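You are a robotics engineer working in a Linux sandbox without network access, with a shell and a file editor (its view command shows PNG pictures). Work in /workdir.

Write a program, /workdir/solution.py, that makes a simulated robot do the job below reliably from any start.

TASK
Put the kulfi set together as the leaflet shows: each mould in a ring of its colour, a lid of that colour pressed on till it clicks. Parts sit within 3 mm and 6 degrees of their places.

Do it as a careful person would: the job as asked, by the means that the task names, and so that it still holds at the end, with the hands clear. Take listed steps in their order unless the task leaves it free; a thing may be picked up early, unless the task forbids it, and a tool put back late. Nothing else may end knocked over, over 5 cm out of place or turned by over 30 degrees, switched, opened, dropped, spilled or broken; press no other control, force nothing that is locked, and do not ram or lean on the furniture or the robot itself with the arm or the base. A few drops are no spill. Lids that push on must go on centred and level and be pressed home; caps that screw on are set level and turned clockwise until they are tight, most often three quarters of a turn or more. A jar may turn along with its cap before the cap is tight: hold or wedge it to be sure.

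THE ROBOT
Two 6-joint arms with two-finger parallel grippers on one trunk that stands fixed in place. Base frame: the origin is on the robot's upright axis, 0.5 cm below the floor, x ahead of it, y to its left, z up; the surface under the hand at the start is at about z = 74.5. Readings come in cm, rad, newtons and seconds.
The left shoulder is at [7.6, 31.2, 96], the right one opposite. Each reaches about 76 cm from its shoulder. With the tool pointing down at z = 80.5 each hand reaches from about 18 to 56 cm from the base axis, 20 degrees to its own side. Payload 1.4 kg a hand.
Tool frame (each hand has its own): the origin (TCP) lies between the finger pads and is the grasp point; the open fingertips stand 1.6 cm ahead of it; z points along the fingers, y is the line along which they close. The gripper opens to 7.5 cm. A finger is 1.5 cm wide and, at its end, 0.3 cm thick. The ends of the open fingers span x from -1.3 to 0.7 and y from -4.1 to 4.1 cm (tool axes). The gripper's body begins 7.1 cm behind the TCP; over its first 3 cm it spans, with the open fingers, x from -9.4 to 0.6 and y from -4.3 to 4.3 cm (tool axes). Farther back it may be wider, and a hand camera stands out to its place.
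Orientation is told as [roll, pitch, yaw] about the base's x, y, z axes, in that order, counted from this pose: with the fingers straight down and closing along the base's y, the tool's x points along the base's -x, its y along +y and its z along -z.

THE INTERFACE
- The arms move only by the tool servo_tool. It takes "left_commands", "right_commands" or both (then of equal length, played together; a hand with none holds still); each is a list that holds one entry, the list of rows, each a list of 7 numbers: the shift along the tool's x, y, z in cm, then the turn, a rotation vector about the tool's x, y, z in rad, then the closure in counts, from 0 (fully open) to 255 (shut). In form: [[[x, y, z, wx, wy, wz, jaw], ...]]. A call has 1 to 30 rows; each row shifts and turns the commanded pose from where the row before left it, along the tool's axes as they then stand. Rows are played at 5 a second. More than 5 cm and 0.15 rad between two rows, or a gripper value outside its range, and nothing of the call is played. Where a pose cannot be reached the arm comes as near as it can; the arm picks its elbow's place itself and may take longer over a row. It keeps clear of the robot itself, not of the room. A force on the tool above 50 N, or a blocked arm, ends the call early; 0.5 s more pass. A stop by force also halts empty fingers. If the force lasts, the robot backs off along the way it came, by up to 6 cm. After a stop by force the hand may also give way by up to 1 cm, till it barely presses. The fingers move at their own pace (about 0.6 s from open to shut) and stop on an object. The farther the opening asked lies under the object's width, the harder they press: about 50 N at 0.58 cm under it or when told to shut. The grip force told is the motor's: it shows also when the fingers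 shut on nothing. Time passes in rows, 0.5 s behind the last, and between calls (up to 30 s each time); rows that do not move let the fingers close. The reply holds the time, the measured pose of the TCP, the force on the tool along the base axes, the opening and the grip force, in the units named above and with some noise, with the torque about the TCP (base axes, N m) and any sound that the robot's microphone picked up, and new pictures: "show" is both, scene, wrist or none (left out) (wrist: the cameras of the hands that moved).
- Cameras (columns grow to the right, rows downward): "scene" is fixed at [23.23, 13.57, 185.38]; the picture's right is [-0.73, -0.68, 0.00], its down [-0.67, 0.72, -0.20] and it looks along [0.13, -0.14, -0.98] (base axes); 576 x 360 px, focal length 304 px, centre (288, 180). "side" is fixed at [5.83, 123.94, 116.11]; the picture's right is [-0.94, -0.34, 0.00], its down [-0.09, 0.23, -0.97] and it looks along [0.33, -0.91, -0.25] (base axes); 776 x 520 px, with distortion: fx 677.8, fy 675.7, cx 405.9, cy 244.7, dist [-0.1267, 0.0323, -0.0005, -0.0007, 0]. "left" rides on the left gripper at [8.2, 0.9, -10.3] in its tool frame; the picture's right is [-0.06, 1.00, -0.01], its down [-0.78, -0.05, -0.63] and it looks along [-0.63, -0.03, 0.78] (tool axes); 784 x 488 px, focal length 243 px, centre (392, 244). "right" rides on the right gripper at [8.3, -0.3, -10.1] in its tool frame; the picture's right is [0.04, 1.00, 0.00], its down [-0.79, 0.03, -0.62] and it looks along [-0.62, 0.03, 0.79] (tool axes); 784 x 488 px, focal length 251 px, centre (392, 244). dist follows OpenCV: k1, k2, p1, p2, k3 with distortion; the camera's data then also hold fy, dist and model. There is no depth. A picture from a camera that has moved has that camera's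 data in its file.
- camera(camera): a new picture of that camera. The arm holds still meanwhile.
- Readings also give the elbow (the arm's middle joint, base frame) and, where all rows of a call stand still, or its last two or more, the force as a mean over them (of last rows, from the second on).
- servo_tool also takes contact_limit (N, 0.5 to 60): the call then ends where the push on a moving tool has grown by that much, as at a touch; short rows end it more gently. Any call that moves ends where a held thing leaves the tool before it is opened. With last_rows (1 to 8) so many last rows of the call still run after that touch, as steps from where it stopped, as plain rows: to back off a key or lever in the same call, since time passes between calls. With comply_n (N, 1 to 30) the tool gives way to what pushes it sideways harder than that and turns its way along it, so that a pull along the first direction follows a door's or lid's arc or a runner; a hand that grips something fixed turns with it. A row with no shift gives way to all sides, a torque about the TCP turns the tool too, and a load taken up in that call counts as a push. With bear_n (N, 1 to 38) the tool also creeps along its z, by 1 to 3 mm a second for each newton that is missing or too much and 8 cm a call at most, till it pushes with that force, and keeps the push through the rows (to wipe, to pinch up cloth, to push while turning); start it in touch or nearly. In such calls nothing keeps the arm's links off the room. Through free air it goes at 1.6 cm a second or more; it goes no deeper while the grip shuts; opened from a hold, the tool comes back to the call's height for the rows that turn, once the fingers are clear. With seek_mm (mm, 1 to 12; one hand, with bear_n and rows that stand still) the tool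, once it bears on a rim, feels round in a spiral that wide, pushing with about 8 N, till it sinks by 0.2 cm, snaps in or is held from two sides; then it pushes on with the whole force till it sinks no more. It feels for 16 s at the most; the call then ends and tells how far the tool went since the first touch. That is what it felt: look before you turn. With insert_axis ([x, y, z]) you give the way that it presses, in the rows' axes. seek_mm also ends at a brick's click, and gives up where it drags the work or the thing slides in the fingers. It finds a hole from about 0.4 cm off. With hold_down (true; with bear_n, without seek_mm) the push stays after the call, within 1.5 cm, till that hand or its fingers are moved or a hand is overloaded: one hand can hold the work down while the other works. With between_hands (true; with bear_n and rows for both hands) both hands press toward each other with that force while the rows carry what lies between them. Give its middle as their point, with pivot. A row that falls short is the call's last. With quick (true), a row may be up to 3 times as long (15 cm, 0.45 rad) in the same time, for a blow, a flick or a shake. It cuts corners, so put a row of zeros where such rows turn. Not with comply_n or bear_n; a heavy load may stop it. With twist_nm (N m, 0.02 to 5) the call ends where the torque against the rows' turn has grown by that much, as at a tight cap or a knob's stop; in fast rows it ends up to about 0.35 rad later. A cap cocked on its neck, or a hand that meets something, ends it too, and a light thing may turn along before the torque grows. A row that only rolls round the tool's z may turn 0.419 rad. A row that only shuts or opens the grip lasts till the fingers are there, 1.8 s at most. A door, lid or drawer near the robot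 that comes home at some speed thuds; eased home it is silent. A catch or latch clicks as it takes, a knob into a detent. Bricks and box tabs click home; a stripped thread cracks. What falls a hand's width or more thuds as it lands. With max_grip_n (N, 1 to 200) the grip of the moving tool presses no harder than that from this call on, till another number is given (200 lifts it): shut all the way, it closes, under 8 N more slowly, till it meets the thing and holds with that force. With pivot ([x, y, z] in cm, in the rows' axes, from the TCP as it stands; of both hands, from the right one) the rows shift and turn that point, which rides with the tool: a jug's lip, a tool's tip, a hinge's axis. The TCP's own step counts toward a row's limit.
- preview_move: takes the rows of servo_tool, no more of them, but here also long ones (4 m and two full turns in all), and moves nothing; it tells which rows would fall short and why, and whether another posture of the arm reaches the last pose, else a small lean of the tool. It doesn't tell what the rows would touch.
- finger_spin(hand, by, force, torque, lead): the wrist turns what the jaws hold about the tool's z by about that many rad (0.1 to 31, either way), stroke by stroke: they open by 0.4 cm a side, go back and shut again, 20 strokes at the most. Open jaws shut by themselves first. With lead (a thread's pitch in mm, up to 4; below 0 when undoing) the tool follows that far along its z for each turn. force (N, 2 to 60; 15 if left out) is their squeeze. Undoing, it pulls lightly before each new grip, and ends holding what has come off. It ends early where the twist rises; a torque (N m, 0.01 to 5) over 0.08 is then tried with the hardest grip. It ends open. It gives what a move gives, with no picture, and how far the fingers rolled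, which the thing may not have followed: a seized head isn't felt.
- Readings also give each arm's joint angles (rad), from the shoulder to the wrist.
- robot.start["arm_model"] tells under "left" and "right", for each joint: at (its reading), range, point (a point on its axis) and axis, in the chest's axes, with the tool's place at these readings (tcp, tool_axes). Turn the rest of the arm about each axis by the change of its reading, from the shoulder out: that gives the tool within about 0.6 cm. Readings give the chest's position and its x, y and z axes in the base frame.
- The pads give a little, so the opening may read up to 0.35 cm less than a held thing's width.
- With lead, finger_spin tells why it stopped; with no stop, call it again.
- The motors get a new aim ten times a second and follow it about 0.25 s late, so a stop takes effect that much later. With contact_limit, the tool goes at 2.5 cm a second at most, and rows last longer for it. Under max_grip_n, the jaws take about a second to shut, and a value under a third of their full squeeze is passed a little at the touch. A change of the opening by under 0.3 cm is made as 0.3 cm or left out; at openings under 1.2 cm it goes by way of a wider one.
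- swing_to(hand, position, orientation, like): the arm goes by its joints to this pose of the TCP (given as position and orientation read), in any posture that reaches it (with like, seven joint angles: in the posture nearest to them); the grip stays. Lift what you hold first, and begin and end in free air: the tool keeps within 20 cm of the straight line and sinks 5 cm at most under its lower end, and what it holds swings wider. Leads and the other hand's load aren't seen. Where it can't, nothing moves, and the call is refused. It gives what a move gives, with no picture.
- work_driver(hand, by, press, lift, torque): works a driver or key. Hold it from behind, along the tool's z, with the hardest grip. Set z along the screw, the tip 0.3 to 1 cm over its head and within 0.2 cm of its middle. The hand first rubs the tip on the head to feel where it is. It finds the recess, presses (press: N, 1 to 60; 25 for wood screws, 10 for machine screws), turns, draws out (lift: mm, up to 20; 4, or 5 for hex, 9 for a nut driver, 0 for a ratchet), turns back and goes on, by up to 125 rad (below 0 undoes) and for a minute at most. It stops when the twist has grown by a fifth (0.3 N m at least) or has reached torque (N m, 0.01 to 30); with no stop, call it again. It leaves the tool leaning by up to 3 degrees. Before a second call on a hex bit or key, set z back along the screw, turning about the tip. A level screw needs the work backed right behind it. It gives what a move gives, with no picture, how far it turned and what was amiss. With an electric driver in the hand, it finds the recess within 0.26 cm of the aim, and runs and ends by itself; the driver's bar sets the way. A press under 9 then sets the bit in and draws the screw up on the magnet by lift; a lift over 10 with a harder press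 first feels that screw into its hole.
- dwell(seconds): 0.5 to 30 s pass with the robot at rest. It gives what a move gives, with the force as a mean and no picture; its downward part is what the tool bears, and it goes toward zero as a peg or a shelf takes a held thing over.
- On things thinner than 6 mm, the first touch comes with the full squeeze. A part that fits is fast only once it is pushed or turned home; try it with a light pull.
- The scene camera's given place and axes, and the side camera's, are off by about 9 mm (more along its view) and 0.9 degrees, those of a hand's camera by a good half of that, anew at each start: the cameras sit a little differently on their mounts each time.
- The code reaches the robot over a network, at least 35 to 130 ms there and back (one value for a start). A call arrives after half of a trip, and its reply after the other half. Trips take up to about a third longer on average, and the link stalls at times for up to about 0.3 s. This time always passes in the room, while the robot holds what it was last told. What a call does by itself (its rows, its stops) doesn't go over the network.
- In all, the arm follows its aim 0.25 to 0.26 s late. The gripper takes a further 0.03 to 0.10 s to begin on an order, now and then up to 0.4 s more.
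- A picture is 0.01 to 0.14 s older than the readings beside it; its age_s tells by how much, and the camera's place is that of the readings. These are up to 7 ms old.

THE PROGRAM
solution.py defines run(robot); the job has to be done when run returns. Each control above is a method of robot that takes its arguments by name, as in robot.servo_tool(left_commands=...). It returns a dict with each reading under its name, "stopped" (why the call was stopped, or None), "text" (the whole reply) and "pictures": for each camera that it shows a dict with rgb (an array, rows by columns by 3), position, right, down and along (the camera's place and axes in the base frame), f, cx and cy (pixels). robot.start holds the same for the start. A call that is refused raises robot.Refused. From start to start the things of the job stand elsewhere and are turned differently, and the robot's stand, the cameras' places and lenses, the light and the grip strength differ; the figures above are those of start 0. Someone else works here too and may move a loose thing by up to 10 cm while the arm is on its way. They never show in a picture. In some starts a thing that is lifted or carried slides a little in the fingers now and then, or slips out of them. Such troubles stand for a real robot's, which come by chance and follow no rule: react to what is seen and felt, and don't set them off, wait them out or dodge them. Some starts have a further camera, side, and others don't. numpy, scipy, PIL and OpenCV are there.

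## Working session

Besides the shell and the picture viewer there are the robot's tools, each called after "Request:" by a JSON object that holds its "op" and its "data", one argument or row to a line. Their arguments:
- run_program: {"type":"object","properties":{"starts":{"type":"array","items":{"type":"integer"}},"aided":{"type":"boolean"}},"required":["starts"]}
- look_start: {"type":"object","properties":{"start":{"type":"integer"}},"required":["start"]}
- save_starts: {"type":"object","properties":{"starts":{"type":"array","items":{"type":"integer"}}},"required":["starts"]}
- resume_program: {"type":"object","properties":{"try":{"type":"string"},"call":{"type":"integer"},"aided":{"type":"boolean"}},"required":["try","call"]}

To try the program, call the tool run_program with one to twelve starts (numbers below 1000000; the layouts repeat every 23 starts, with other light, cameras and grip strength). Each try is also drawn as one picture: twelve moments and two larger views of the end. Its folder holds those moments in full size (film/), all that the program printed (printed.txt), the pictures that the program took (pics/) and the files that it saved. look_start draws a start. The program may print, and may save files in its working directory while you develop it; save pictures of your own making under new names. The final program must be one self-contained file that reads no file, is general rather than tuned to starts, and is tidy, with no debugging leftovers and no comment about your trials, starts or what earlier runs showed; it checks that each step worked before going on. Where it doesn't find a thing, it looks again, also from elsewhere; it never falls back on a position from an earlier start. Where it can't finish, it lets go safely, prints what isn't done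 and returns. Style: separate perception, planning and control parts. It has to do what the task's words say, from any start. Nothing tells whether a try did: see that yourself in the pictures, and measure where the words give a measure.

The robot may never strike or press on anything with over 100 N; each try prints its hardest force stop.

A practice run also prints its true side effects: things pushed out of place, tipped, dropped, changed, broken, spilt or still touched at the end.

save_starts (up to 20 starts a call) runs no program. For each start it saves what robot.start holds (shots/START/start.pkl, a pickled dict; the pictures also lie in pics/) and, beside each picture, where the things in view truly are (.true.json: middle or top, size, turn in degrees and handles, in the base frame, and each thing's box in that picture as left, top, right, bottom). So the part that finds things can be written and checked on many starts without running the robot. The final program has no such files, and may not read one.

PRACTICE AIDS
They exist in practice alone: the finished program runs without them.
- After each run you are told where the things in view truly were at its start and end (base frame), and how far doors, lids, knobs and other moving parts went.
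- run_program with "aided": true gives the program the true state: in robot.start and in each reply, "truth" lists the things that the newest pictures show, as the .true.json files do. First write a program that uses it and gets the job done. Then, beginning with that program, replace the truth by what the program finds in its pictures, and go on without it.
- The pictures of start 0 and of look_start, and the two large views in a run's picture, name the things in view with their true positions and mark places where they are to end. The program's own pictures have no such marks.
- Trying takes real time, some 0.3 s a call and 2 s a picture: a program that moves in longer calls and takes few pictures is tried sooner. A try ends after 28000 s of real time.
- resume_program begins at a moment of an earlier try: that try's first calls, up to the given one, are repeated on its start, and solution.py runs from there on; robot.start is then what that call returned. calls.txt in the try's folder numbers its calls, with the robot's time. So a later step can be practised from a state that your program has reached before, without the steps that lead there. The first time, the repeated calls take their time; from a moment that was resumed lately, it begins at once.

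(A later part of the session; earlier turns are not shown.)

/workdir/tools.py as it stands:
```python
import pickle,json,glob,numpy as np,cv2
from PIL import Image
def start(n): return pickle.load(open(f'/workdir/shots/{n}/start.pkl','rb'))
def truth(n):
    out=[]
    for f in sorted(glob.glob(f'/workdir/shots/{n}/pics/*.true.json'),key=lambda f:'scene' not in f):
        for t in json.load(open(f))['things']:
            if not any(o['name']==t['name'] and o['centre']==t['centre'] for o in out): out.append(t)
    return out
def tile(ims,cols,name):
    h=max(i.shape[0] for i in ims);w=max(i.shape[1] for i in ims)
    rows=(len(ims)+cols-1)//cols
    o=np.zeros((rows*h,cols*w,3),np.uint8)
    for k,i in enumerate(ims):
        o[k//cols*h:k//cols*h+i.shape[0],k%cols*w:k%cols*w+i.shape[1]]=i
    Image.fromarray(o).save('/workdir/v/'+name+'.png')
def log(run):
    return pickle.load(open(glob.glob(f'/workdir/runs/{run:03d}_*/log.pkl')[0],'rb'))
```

View /workdir/v/a.png

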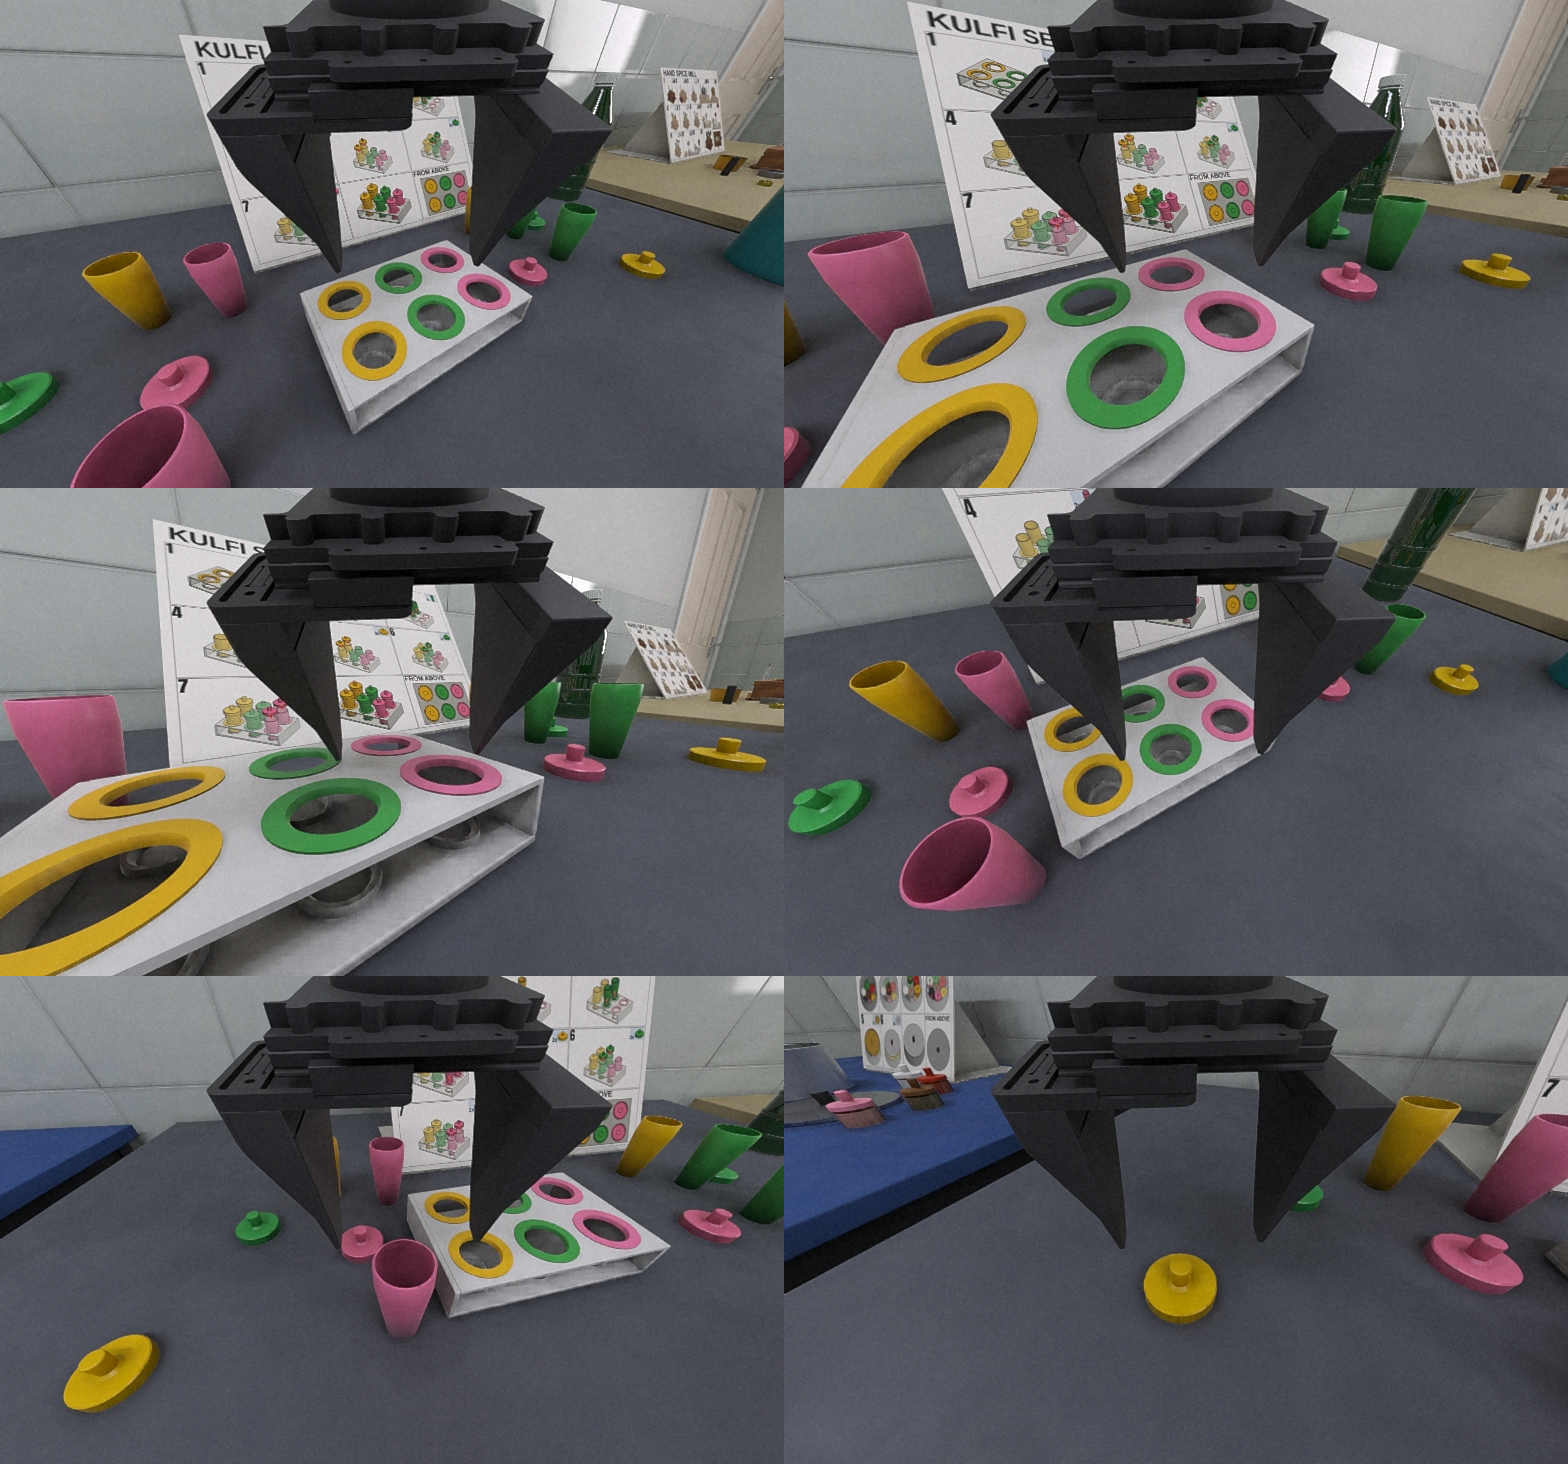

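```bash
cd /workdir && python3 -c "
from tools import *
L=log(3)
def g(i): return L[i][2]['pictures']['left']['rgb'][::-1,::-1]
def z(im,x,y,w=130,k=4): return cv2.resize(im[y:y+w,x:x+w],None,fx=k,fy=k,interpolation=cv2.INTER_CUBIC)
s=start(3)['pictures']['side']['rgb']
tile([z(g(49),330,250),z(g(49),625,230),z(g(47),340,245),z(g(40),280,330),z(s,180,250),z(s,250,345)],3,'a')
tile([start(n)['pictures'][h]['rgb'][::-1,::-1][60:330,100:700] for n,h in [(5,'left'),(3,'right'),(15,'left'),(11,'left'),(21,'left'),(8,'right')]],2,'b')
"
```

```text
(no output)
```

View /workdir/v/a.png

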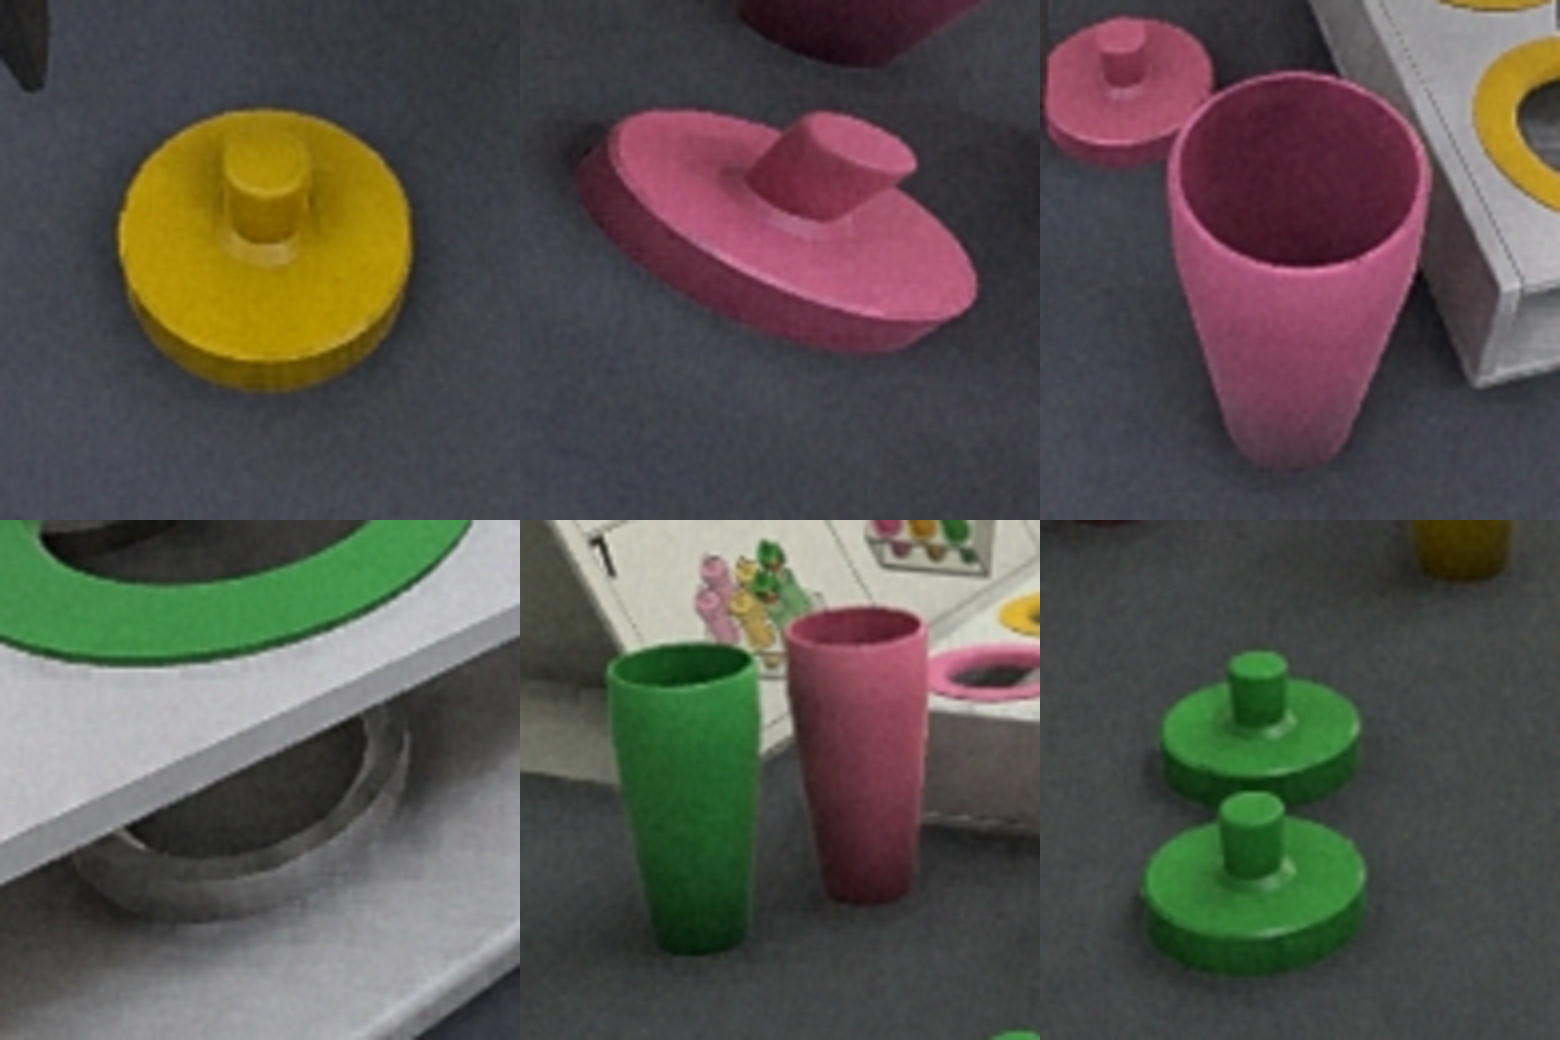

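View /workdir/v/b.png

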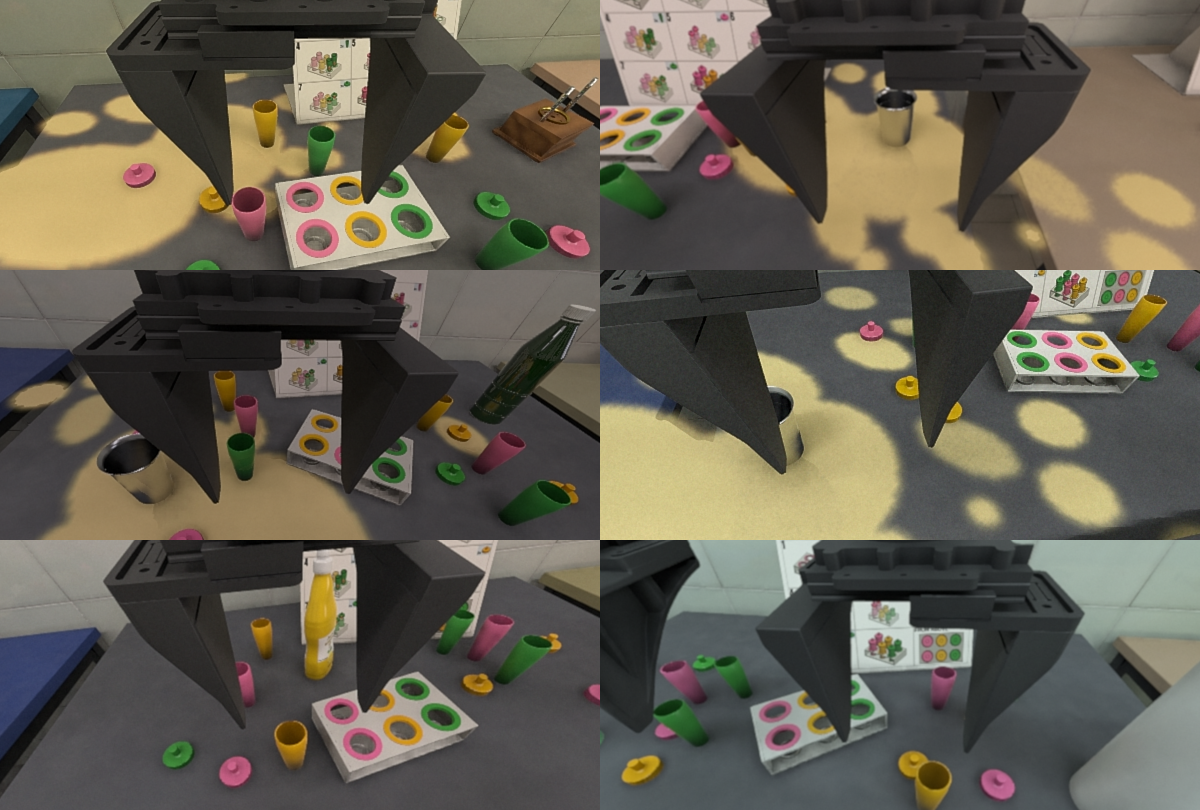

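```bash
cd /workdir && python3 -c "
from tools import *
from scipy.spatial.transform import Rotation as Rot
np.set_printoptions(precision=2,suppress=True,linewidth=200)
for n in range(32):
    s=start(n);o=[]
    for h in('left','right'):
        R=Rot.from_euler('xyz',s[h+'_orientation']).as_matrix()@np.diag([-1,1,-1]);c=s['pictures'][h]
        o+=[(R.T@(c['position']-s[h+'_position'])).round(1),R.T@c['along'],c['f'],c.get('dist',''),]
    print(n,*o,'dist' in s['pictures']['scene'],s['left_orientation'],s['left_gripper_width'])
"
```

```text
0 [  8.2   0.9 -10.2] [-0.63 -0.03  0.78] 242.8  [  8.3  -0.3 -10.1] [-0.62  0.03  0.79] 250.7  False [-0.002, 0.002, 0.002] 7.5
1 [  8.2   0.3 -10.5] [-0.57 -0.01  0.82] 230.5  [  8.3  -0.8 -10.3] [-0.68  0.03  0.74] 229.9  False [0.019, 0.012, 0.009] 7.52
2 [  7.9   0.2 -10.1] [-0.64  0.    0.77] 226.9  [  8.1  -0.9 -10.2] [-0.65  0.01  0.76] 244.9  False [0.01, -0.009, -0.004] 7.5
3 [ 7.6  0.4 -9.7] [-0.61 -0.02  0.79] 220.0  [  8.5  -1.2 -10.1] [-0.67  0.1   0.73] 254.3  False [0.014, 0.007, 0.007] 7.5
4 [  8.7   0.5 -10.4] [-0.56 -0.01  0.83] 260.5  [  8.3  -1.3 -10. ] [-0.65  0.01  0.76] 249.9  False [0.012, -0.007, -0.014] 7.5
5 [  8.3   0.7 -10.4] [-0.64 -0.    0.77] 263.1  [ 8.2 -0.4 -9.9] [-0.62  0.13  0.78] 212.3  False [-0.011, -0.003, -0.002] 7.5
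6 [  7.8   1.3 -10.2] [-0.64 -0.06  0.77] 265.2  [  8.1  -0.8 -10.4] [-0.57  0.08  0.82] 238.5  False [0.017, 0.009, 0.0] 7.49
7 [  8.8   0.9 -10.6] [-0.56 -0.02  0.83] 239.7  [  8.6  -0.5 -10.1] [-0.62  0.1   0.78] 224.2  False [0.023, 0.007, 0.007] 7.49
8 [  7.9   0.1 -10.2] [-0.55  0.    0.84] 258.1  [  8.7  -0.6 -10.3] [-0.66  0.12  0.75] 234.2  False [-0.012, 0.0, -0.005] 7.5
9 [  8.4   1.1 -10.3] [-0.55  0.01  0.83] 221.5  [  8.1  -1.4 -10. ] [-0.61  0.05  0.79] 244.7  False [0.009, 0.009, 0.007] 7.49
10 [  8.7   0.1 -10.5] [-0.6  -0.12  0.79] 256.7  [  8.3  -1.4 -10. ] [-0.66  0.1   0.75] 259.7  False [0.011, 0.019, 0.0] 7.5
11 [  8.4   1.  -10.3] [-0.57 -0.12  0.82] 262.9  [  8.2  -0.6 -10.3] [-0.58  0.1   0.81] 247.6  False [0.012, 0.019, 0.002] 7.5
12 [  8.5   1.  -10.4] [-0.66 -0.02  0.75] 249.2  [ 7.8 -0.9 -9.9] [-0.58  0.    0.81] 224.8  False [0.019, 0.003, 0.003] 7.51
13 [  8.4   1.3 -10.4] [-0.56 -0.01  0.83] 225.5  [  8.2  -0.2 -10.1] [-0.66  0.09  0.74] 213.8  False [0.016, 0.014, 0.003] 7.49
14 [  8.6   0.2 -10.5] [-0.6  -0.09  0.8 ] 246.8  [  8.7  -0.3 -10.3] [-0.6   0.12  0.79] 230.5  False [0.014, 0.009, 0.004] 7.5
15 [  7.6   0.4 -10. ] [-0.67 -0.11  0.73] 220.4  [  8.5  -0.2 -10.2] [-0.62  0.12  0.77] 216.8  False [0.007, -0.012, 0.0] 7.5
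16 [  8.5   0.2 -10.5] [-0.6  -0.12  0.79] 250.2  [  8.4  -1.3 -10.5] [-0.59  0.11  0.8 ] 225.1  False [0.009, -0.003, 0.001] 7.49
17 [  8.4   0.3 -10.5] [-0.57 -0.01  0.82] 225.2  [  8.1  -1.4 -10.5] [-0.61  0.02  0.79] 251.9  False [-0.012, -0.007, 0.0] 7.5
18 [  8.6   0.3 -10.2] [-0.57 -0.06  0.82] 254.7  [  8.5  -1.  -10.5] [-0.56  0.04  0.83] 265.3  False [0.01, -0.01, -0.005] 7.51
19 [  8.    0.4 -10.4] [-0.61 -0.    0.8 ] 251.9  [  8.8  -0.4 -10.5] [-0.65  0.12  0.75] 245.2  False [0.01, -0.011, -0.016] 7.51
20 [  8.6   0.8 -10.2] [-0.57 -0.01  0.82] 256.7  [  8.   -0.8 -10.4] [-0.63  0.07  0.78] 239.0  False [-0.002, 0.009, 0.004] 7.49
21 [  8.1   1.4 -10.1] [-0.55 -0.06  0.83] 214.7  [  8.6  -0.4 -10.1] [-0.65  0.09  0.75] 216.9  False [0.016, 0.003, 0.0] 7.5
22 [  8.    0.7 -10.4] [-0.59 -0.03  0.81] 217.2  [  8.   -1.1 -10.3] [-0.66  0.07  0.75] 222.6  False [0.002, -0.012, 0.0] 7.49
23 [  7.5   0.9 -10. ] [-0.56 -0.06  0.83] 214.7  [  8.4  -1.5 -10.1] [-0.63 -0.    0.77] 244.7  False [-0.016, -0.007, -0.002] 7.5
24 [  7.6   0.6 -10.1] [-0.6  -0.03  0.8 ] 245.0  [  8.1  -0.2 -10.2] [-0.58  0.    0.82] 240.3  False [0.009, 0.007, 0.009] 7.49
25 [  7.9   0.4 -10.4] [-0.55 -0.02  0.83] 219.6  [  8.2  -0.6 -10.5] [-0.65  0.06  0.76] 226.9  False [0.007, -0.007, 0.0] 7.51
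26 [  7.7   0.8 -10. ] [-0.55 -0.    0.83] 242.7  [  8.   -0.9 -10.5] [-0.66  0.01  0.75] 249.0  False [-0.007, 0.012, -0.002] 7.5
27 [  7.6   0.8 -10.1] [-0.65 -0.07  0.76] 237.0  [  8.6  -0.6 -10.1] [-0.56  0.    0.83] 215.0  False [0.012, 0.009, 0.005] 7.5
28 [  7.8   1.2 -10.4] [-0.6  -0.05  0.8 ] 216.5  [  8.1  -0.2 -10.1] [-0.55  0.12  0.83] 215.1  False [0.009, -0.007, -0.002] 7.5
29 [  7.9   0.3 -10.4] [-0.54 -0.12  0.83] 261.0  [  7.9  -0.8 -10.1] [-0.65  0.02  0.76] 211.7  False [0.017, 0.009, 0.002] 7.49
30 [  7.9   1.3 -10.2] [-0.6  -0.12  0.79] 218.0  [  7.8  -0.4 -10. ] [-0.61  0.06  0.79] 230.8  False [0.012, 0.007, -0.003] 7.51
31 [  7.9   0.6 -10.4] [-0.61 -0.01  0.8 ] 215.3  [  8.   -0.8 -10.5] [-0.67  0.05  0.74] 226.8  False [0.021, 0.009, 0.007] 7.5
```

```bash
cd /workdir && python3 -c "
from tools import *
ims=[]
for n in (0,3,5,10,11,15,16,21,22):
    im=start(n)['pictures']['scene']['rgb'].astype(np.float32)
    b=cv2.GaussianBlur(im,(0,0),0.7)
    hsv=cv2.cvtColor(b/255,cv2.COLOR_RGB2HSV)
    g=(hsv[...,1]<0.25)&(hsv[...,2]>0.15)
    w=np.median(b[g]/b[g].mean(1,keepdims=True),axis=0); print(n,w)
    hsv=cv2.cvtColor(b/w/255,cv2.COLOR_RGB2HSV)
    m=hsv[...,2]>0.1
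    H,_,_=np.histogram2d(hsv[...,1][m],(hsv[...,0][m]+90)%360,bins=(100,180),range=((0,1),(0,360)))
    H=np.clip(np.log1p(H)*60,0,255).astype(np.uint8)
    H=cv2.resize(H,None,fx=3,fy=3,interpolation=0); H=np.dstack([H]*3); H[::30,:,0]=120;H[:,::45,0]=120
    ims.append(H)
tile(ims,3,'a')
"
```

```text
0 [0.96239257 1.0155776  1.0114342 ]
3 [0.9759284 1.0171379 1.0100204]
5 [1.0179129 1.0189141 0.9652068]
10 [1.0325817 1.0581515 0.9066341]
11 [1.048693   0.94423306 1.0096145 ]
15 [1.0298995 1.020892  0.9511577]
16 [0.92092067 1.032519   1.0427088 ]
21 [1.0235261 1.0337081 0.9446941]
22 [0.99506974 1.0460675  0.9605429 ]
```

View /workdir/v/a.png

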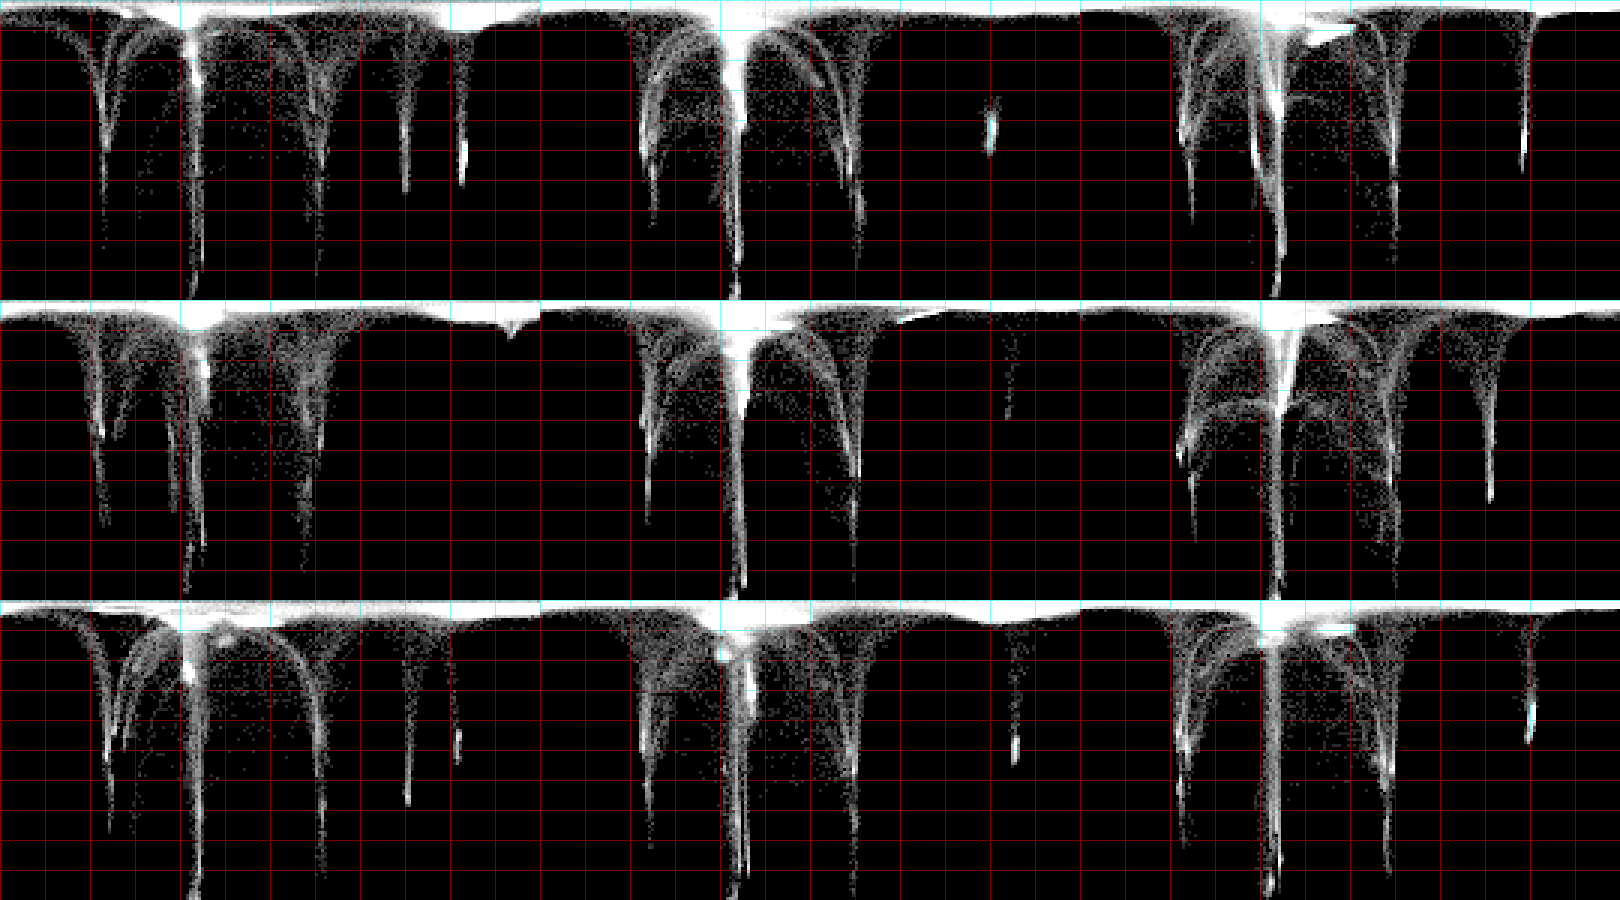

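```bash
cd /workdir && cat > exp/vis0.py <<'E'
import numpy as np, cv2
from scipy.spatial.transform import Rotation as Rot
COLOURS={'pink':(338.,22.,0.22),'yellow':(42.,13.,0.56),'green':(122.,30.,0.26)}
def ramp(x,lo,hi): return np.clip((x-lo)/(hi-lo),0,1)
class View:
    def __init__(s,pic):
        s.R=np.column_stack([pic['right'],pic['down'],pic['along']]); u,_,vt=np.linalg.svd(s.R); s.R=u@vt
        s.p=np.array(pic['position'],float); s.f=pic['f']; s.c=np.array([pic['cx']-.5,pic['cy']-.5])
        rgb=pic['rgb'].astype(np.float32)/255
        soft=cv2.GaussianBlur(rgb,(0,0),0.7)
        px=soft[::4,::4].reshape(-1,3); px=px[(px.min(1)>0.72*px.max(1))&(px.max(1)>0.12)]
        w=np.median(px/px.mean(1,keepdims=True),axis=0)
        s.rgb=rgb/w
        h,sat,v=cv2.split(cv2.cvtColor(soft/w,cv2.COLOR_RGB2HSV)); sat=sat*v/(v+0.02)
        s.member={}
        for c,(h0,dh,s0) in COLOURS.items():
            s.member[c]=(ramp(-abs((h-h0+180)%360-180),-dh-4,-dh+4)*ramp(sat,s0-.08,s0+.08)).astype(np.float32)
    def project(s,P):
        Q=(P-s.p)@s.R
        return s.c+s.f*Q[...,:2]/np.maximum(Q[...,2:],1e-3),Q[...,2]
def sample(im,uv):
    return cv2.remap(im,uv[...,0].astype(np.float32),uv[...,1].astype(np.float32),cv2.INTER_LINEAR,borderMode=cv2.BORDER_REPLICATE)
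def find_edges(view,colour,uv,n,reach):
    t=np.arange(-reach-3,reach+3.01,0.5)
    m=sample(view.member[colour],uv[:,None]+t[None,:,None]*n[:,None])
    k=np.array([1,1,1,1,1,.5,0,-.5,-1,-1,-1,-1,-1],np.float32)/5.5
    sc=cv2.filter2D(m,-1,k[None])[:,6:-6]; t=t[6:-6]
    i=np.argmax(sc*(1-0.4*(t/reach)**2),axis=1); d=t[i]; ok=sc[np.arange(len(i)),i]>0.5
    u=np.arange(-2.5,2.51,0.25)
    for _ in range(2):
        c=sample(view.rgb,uv[:,None]+(d[:,None]+u)[...,None]*n[:,None])
        a,b=c[:,:3].mean(1),c[:,-3:].mean(1)
        g=np.einsum('nkc,nc->nk',c[:,:-1]-c[:,1:],a-b); g=np.maximum(g,0)**2
        d=d+(g*(u[1:]-.125)).sum(1)/(g.sum(1)+1e-12)
    H,W=view.rgb.shape[:2]; q=uv+d[:,None]*n
    ok&=(q[:,0]>3)&(q[:,0]<W-4)&(q[:,1]>3)&(q[:,1]<H-4)
    return d,ok,b
N=72
ANG=np.arange(N)*2*np.pi/N
CIRC=np.column_stack([np.cos(ANG),np.sin(ANG),0*ANG])
def lathe(profile): return np.concatenate([CIRC*r+[0,0,z] for r,z in profile])
def outline(view,P,gap=3.):
    uv,z=view.project(P)
    if z.min()<2: return None
    i=cv2.convexHull(uv.astype(np.float32),returnPoints=False)[:,0]; j=np.roll(i,-1)
    e=uv[j]-uv[i]; L=np.linalg.norm(e,axis=1)+1e-9; S=np.r_[0,np.cumsum(L)]
    s=np.linspace(0,S[-1],int(np.clip(S[-1]/gap,16,200)),endpoint=False); k=np.searchsorted(S,s,'right')-1
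    a=(s-S[k])/L[k]; a=a*z[i[k]]/(a*z[i[k]]+(1-a)*z[j[k]])
    n=np.column_stack([e[k,1],-e[k,0]])/L[k,None]
    return i[k],j[k],a,n
E
cat > exp/geom.py <<'E'
import sys; sys.path[:0]=['/workdir','/workdir/exp']
from tools import *; from vis0 import *
from scipy.optimize import least_squares
from scipy.sparse import lil_matrix
np.set_printoptions(precision=3,suppress=True,linewidth=200)
L=log(3); S=0.95; Z=74.5
G=dict(px=7.,py=7.,ro=2.9,ri=1.9,rt=.08,rd=.4,mr=2.2,mb=1.35,mk=7.2,mh=8.8,mm=1.78,lr=2.6,lh=0.95,kr=.7,kh=2.8,rz=4.5)
names=list(G); g=np.array([G[k] for k in names])
sv=View(L[0][2]['pictures']['scene'])
T0=L[0][2]['truth']
cols=['yellow','yellow','green','green','pink','pink']
def pieces(g,truth,dx):
    G=dict(zip(names,g)); out=[]
    for t in truth:
        c=np.array([*t['centre'][:2],Z])
        if t['name']=='kulfi stand':
            k=13 if t['centre'][1]>8 else 0
            R=Rot.from_euler('z',np.radians(t['yaw'])+dx[k,2]*.15).as_matrix()
            for i in range(3):
                for j in(-.5,.5):
                    o=c+[*dx[k,:2],0]+R@[(i-1)*G['px']*S,j*G['py']*S,0]
                    out.append((cols[2*i],o+S*lathe([(G['ro'],G['rz']),(G['ro'],G['rz']-G['rt'])]),1,None))
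                    a=o+S*lathe([(G['ri'],G['rz'])]);b=o+S*lathe([(G['ri'],G['rz']-G['rd'])])
                    out.append((cols[2*i],a,-1,b));out.append((cols[2*i],b,-1,a))
        elif 'mould' in t['name']:
            k=[i for i,u in enumerate(T0) if u['centre']==t['centre']][0]; c=c+[*dx[k,:2],0]
            if t['name']=='kulfi mould':
                out.append((cols[k-1],c+S*lathe([(G['mb'],0),(G['mm'],3.6),(G['mr'],G['mk']),(G['mr'],G['mh'])]),1,None))
            else:
                a=c+S*lathe([(G['lr'],0),(G['lr'],G['lh'])]);b=c+S*lathe([(G['kr'],1),(G['kr'],G['kh'])])
                out.append((cols[k-7],a,1,b));out.append((cols[k-7],b,1,a))
    return out
F=[e for e in L if 'left' in e[2]['pictures']]
V=[View(e[2]['pictures']['left']) for e in F]
V0=[(v.R.copy(),v.p.copy(),v.f) for v in V]
def setv(k,x,df): V[k].R=Rot.from_rotvec(x[:3]).as_matrix()@V0[k][0];V[k].p=V0[k][1]+x[3:];V[k].f=V0[k][2]*(1+df)
X=np.zeros((len(V),6));dx=np.zeros((14,3));df=0
for k,v in enumerate(V):
    pcs=[p for p in pieces(g,F[k][2]['truth'],dx) if p[2]==1]
    bl={c:cv2.GaussianBlur(v.member[c],(0,0),3) for c in COLOURS}
    pts={c:np.concatenate([(p[1]*.8+.2*p[1].mean(0))[::9] for p in pcs if p[0]==c]) for c in COLOURS}
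    best=(-1,);rng=np.random.default_rng(0);x=np.zeros(6)
    for sg in(1,.6,.3,.15):
        for _ in range(500):
            y=x+rng.normal(size=6)*sg*np.array([.04]*3+[.7]*3);setv(k,y,0)
            sc=sum(sample(bl[c],v.project(pts[c])[0][None]).sum() for c in COLOURS)
            if sc>best[0]:best=(sc,y)
        x=best[1]
    X[k]=x
def inside(v,P,uv):
    h=cv2.convexHull(v.project(P)[0].astype(np.float32));return np.array([cv2.pointPolygonTest(h,(float(a),float(b)),True) for a,b in uv])
g0=g.copy()
for it,reach in enumerate((12,8,5,4,3,3,2,2)):
    obs=[]
    for k,v in enumerate(V):
        setv(k,X[k],df);o=[]
        for m,(c,P,sg,other) in enumerate(pieces(g,F[k][2]['truth'],dx)):
            r=outline(v,P)
            if r is None: continue
            i,j,a,n=r;n=n*sg;uv=v.project(P[i]+a[:,None]*(P[j]-P[i]))[0]
            d,ok,b=find_edges(v,c,uv,n,reach)
            if other is not None: ok&=inside(v,other,uv)*sg<0
            o.append((m,i[ok],j[ok],a[ok],n[ok],(uv+d[:,None]*n)[ok]))
        obs.append(o)
    def resk(k,x,g,dx,df):
        setv(k,x,df);pc=pieces(g,F[k][2]['truth'],dx)
        return np.concatenate([((V[k].project(pc[m][1][i]*(1-a[:,None])+a[:,None]*pc[m][1][j])[0]-q)*n).sum(1) for m,i,j,a,n,q in obs[k]])
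    sh=np.r_[g,dx.ravel(),df];ng=len(g);ns=len(sh)
    for _ in range(2):
        H=np.zeros((ns+6*len(V),)*2);b=np.zeros(len(H))
        for k in range(len(V)):
            f=lambda y:resk(k,y[ns:],y[:ng],y[ng:ns-1].reshape(-1,3),y[ns-1]);y=np.r_[sh,X[k]];r=f(y)
            J=np.array([(f(y+1e-5*e)-r)/1e-5 if it>2 or i>=ns else 0*r for i,e in enumerate(np.eye(len(y)))]).T
            w=1/(1+(r/(reach/5))**2)**2;idx=np.r_[:ns,ns+6*k:ns+6*k+6]
            H[np.ix_(idx,idx)]+=J.T@(J*w[:,None]);b[idx]-=J.T@(w*r)
        pw=np.r_[[1/.3**2]*ng,[1/.02**2]*42,1/.02**2];H[:ns,:ns]+=np.diag(pw);b[:ns]-=pw*(sh-np.r_[g0,[0]*43])
        d=np.linalg.solve(H+1e-3*np.eye(len(H)),b);sh+=d[:ns];X+=d[ns:].reshape(-1,6)
    g,dx,df=sh[:ng],sh[ng:-1].reshape(-1,3),sh[-1]
print(dict(zip(names,g.round(3).tolist())),df);print(dx.T)
ims=[]
for k,v in enumerate(V):
    r=resk(k,X[k],g,dx,df);tcp=np.array(F[k][2]['left_position'])
    Rt=Rot.from_euler('xyz',F[k][2]['left_orientation']).as_matrix()@np.diag([-1,1,-1])
    e=Rot.from_rotvec(X[k,:3]).apply(tcp-V0[k][1])+v.p-tcp
    print(k,len(r),np.median(abs(r)).round(2),'rot',np.degrees(X[k,:3]).round(1),'tool',np.degrees(Rt.T@X[k,:3]).round(1),'tcp',e.round(2),(Rt.T@e).round(2),F[k][1] and F[k][1]['tag'])
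    im=cv2.resize(F[k][2]['pictures']['left']['rgb'],None,fx=2,fy=2)
    for c,P,sg,o in pieces(g,F[k][2]['truth'],dx):
        uv,z=v.project(P)
        if z.min()>2: cv2.polylines(im,[cv2.convexHull(((uv*2+.5)*16).astype(np.int32))],True,(0,255,255),1,cv2.LINE_AA,4)
    ims.append(im[::-1,::-1][330:])
tile([ims[4],ims[6]],1,'a')
E
time python3 exp/geom.py
```

```text
{'px': 6.984, 'py': 6.984, 'ro': 2.887, 'ri': 1.962, 'rt': 0.09, 'rd': 0.485, 'mr': 2.197, 'mb': 1.35, 'mk': 6.844, 'mh': 8.716, 'mm': 1.85, 'lr': 2.525, 'lh': 1.055, 'kr': 0.715, 'kh': 2.765, 'rz': 4.503} -0.0007906605057835569
[[-0.002  0.002 -0.    -0.009  0.004  0.005 -0.009  0.02   0.019  0.009 -0.008 -0.027  0.003 -0.007]
 [ 0.019 -0.003 -0.008 -0.009  0.005 -0.007  0.019 -0.009  0.009  0.001 -0.009  0.016 -0.    -0.024]
 [ 0.014  0.     0.     0.     0.     0.     0.     0.     0.     0.     0.     0.     0.     0.048]]
0 557 0.2 rot [-0.7  0.2  2.8] tool [ 0.7  0.2 -2.8] tcp [ 0.18  0.18 -0.13] [-0.18  0.18  0.13] None
1 714 0.17 rot [-0.6  1.3  2.6] tool [ 0.1  0.9 -2.8] tcp [ 0.09  0.47 -0.25] [0.19 0.47 0.2 ] a
2 974 0.13 rot [-0.4  1.4  2.7] tool [-0.   1.  -2.9] tcp [ 0.18  0.51 -0.31] [0.17 0.53 0.27] ([45, 10, 90], 20, 0)
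3 1179 0.14 rot [-0.4  1.4  2.6] tool [ 0.1  1.1 -2.8] tcp [ 0.23  0.59 -0.35] [0.18 0.63 0.3 ] ([48, 8, 86], 20, 0)
4 1235 0.16 rot [-0.7  1.7  2.4] tool [ 0.1  1.2 -2.8] tcp [ 0.26  0.59 -0.45] [0.26 0.64 0.36] ([50, 6, 84], 30, 0)
5 1245 0.16 rot [-0.9  1.9  2.1] tool [ 0.   1.3 -2.7] tcp [ 0.27  0.56 -0.47] [0.32 0.62 0.35] ([50, 6, 82], 40, 0)
6 1020 0.14 rot [0.2 0.6 2.6] tool [ 0.1  0.6 -2.6] tcp [ 0.19  0.31 -0.3 ] [-0.03  0.36  0.3 ] ([44, 12, 86], 0, 0)
7 885 0.15 rot [0.4 1.3 2.9] tool [ 0.5  0.9 -3. ] tcp [ 0.25  0.43 -0.35] [0.33 0.42 0.3 ] ([44, 12, 86], 10, -40)
8 1187 0.16 rot [-0.6  1.   2.6] tool [-0.3  1.  -2.6] tcp [ 0.15  0.71 -0.36] [-0.01  0.71  0.38] ([46, 6, 88], 20, 30)
9 615 0.16 rot [0.4 0.5 2.7] tool [-0.1  0.6 -2.7] tcp [ 0.25  0.34 -0.32] [-0.07  0.41  0.33] ([35, 15, 90], 0, 0)
10 470 0.15 rot [-0.1  0.8  2.6] tool [-0.   0.8 -2.6] tcp [ 0.2   0.38 -0.25] [0.01 0.43 0.26] ([30, 20, 85], 10, 0)
11 903 0.17 rot [-0.5  0.8  2.5] tool [ 0.1  0.8 -2.5] tcp [ 0.12  0.29 -0.24] [-0.03  0.3   0.26] ([43, 25.3, 90], 10, 0)
12 976 0.15 rot [-0.5  0.9  2.5] tool [ 0.1  0.8 -2.5] tcp [ 0.14  0.28 -0.25] [-0.06  0.3   0.26] ([44.6, 25, 86], 10, 0)
13 398 0.19 rot [-1.   0.5  2.6] tool [ 0.2  0.9 -2.7] tcp [ 0.14  0.11 -0.18] [-0.14  0.05  0.21] ([44.1, 46.7, 88], 10, 0)
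14 364 0.16 rot [-1.1  0.5  2.5] tool [ 0.3  0.9 -2.6] tcp [ 0.19  0.13 -0.22] [-0.18  0.04  0.26] ([44.1, 46.7, 80], 10, 0)
real	0m15.402s
user	0m25.739s
sys	0m0.300s
```

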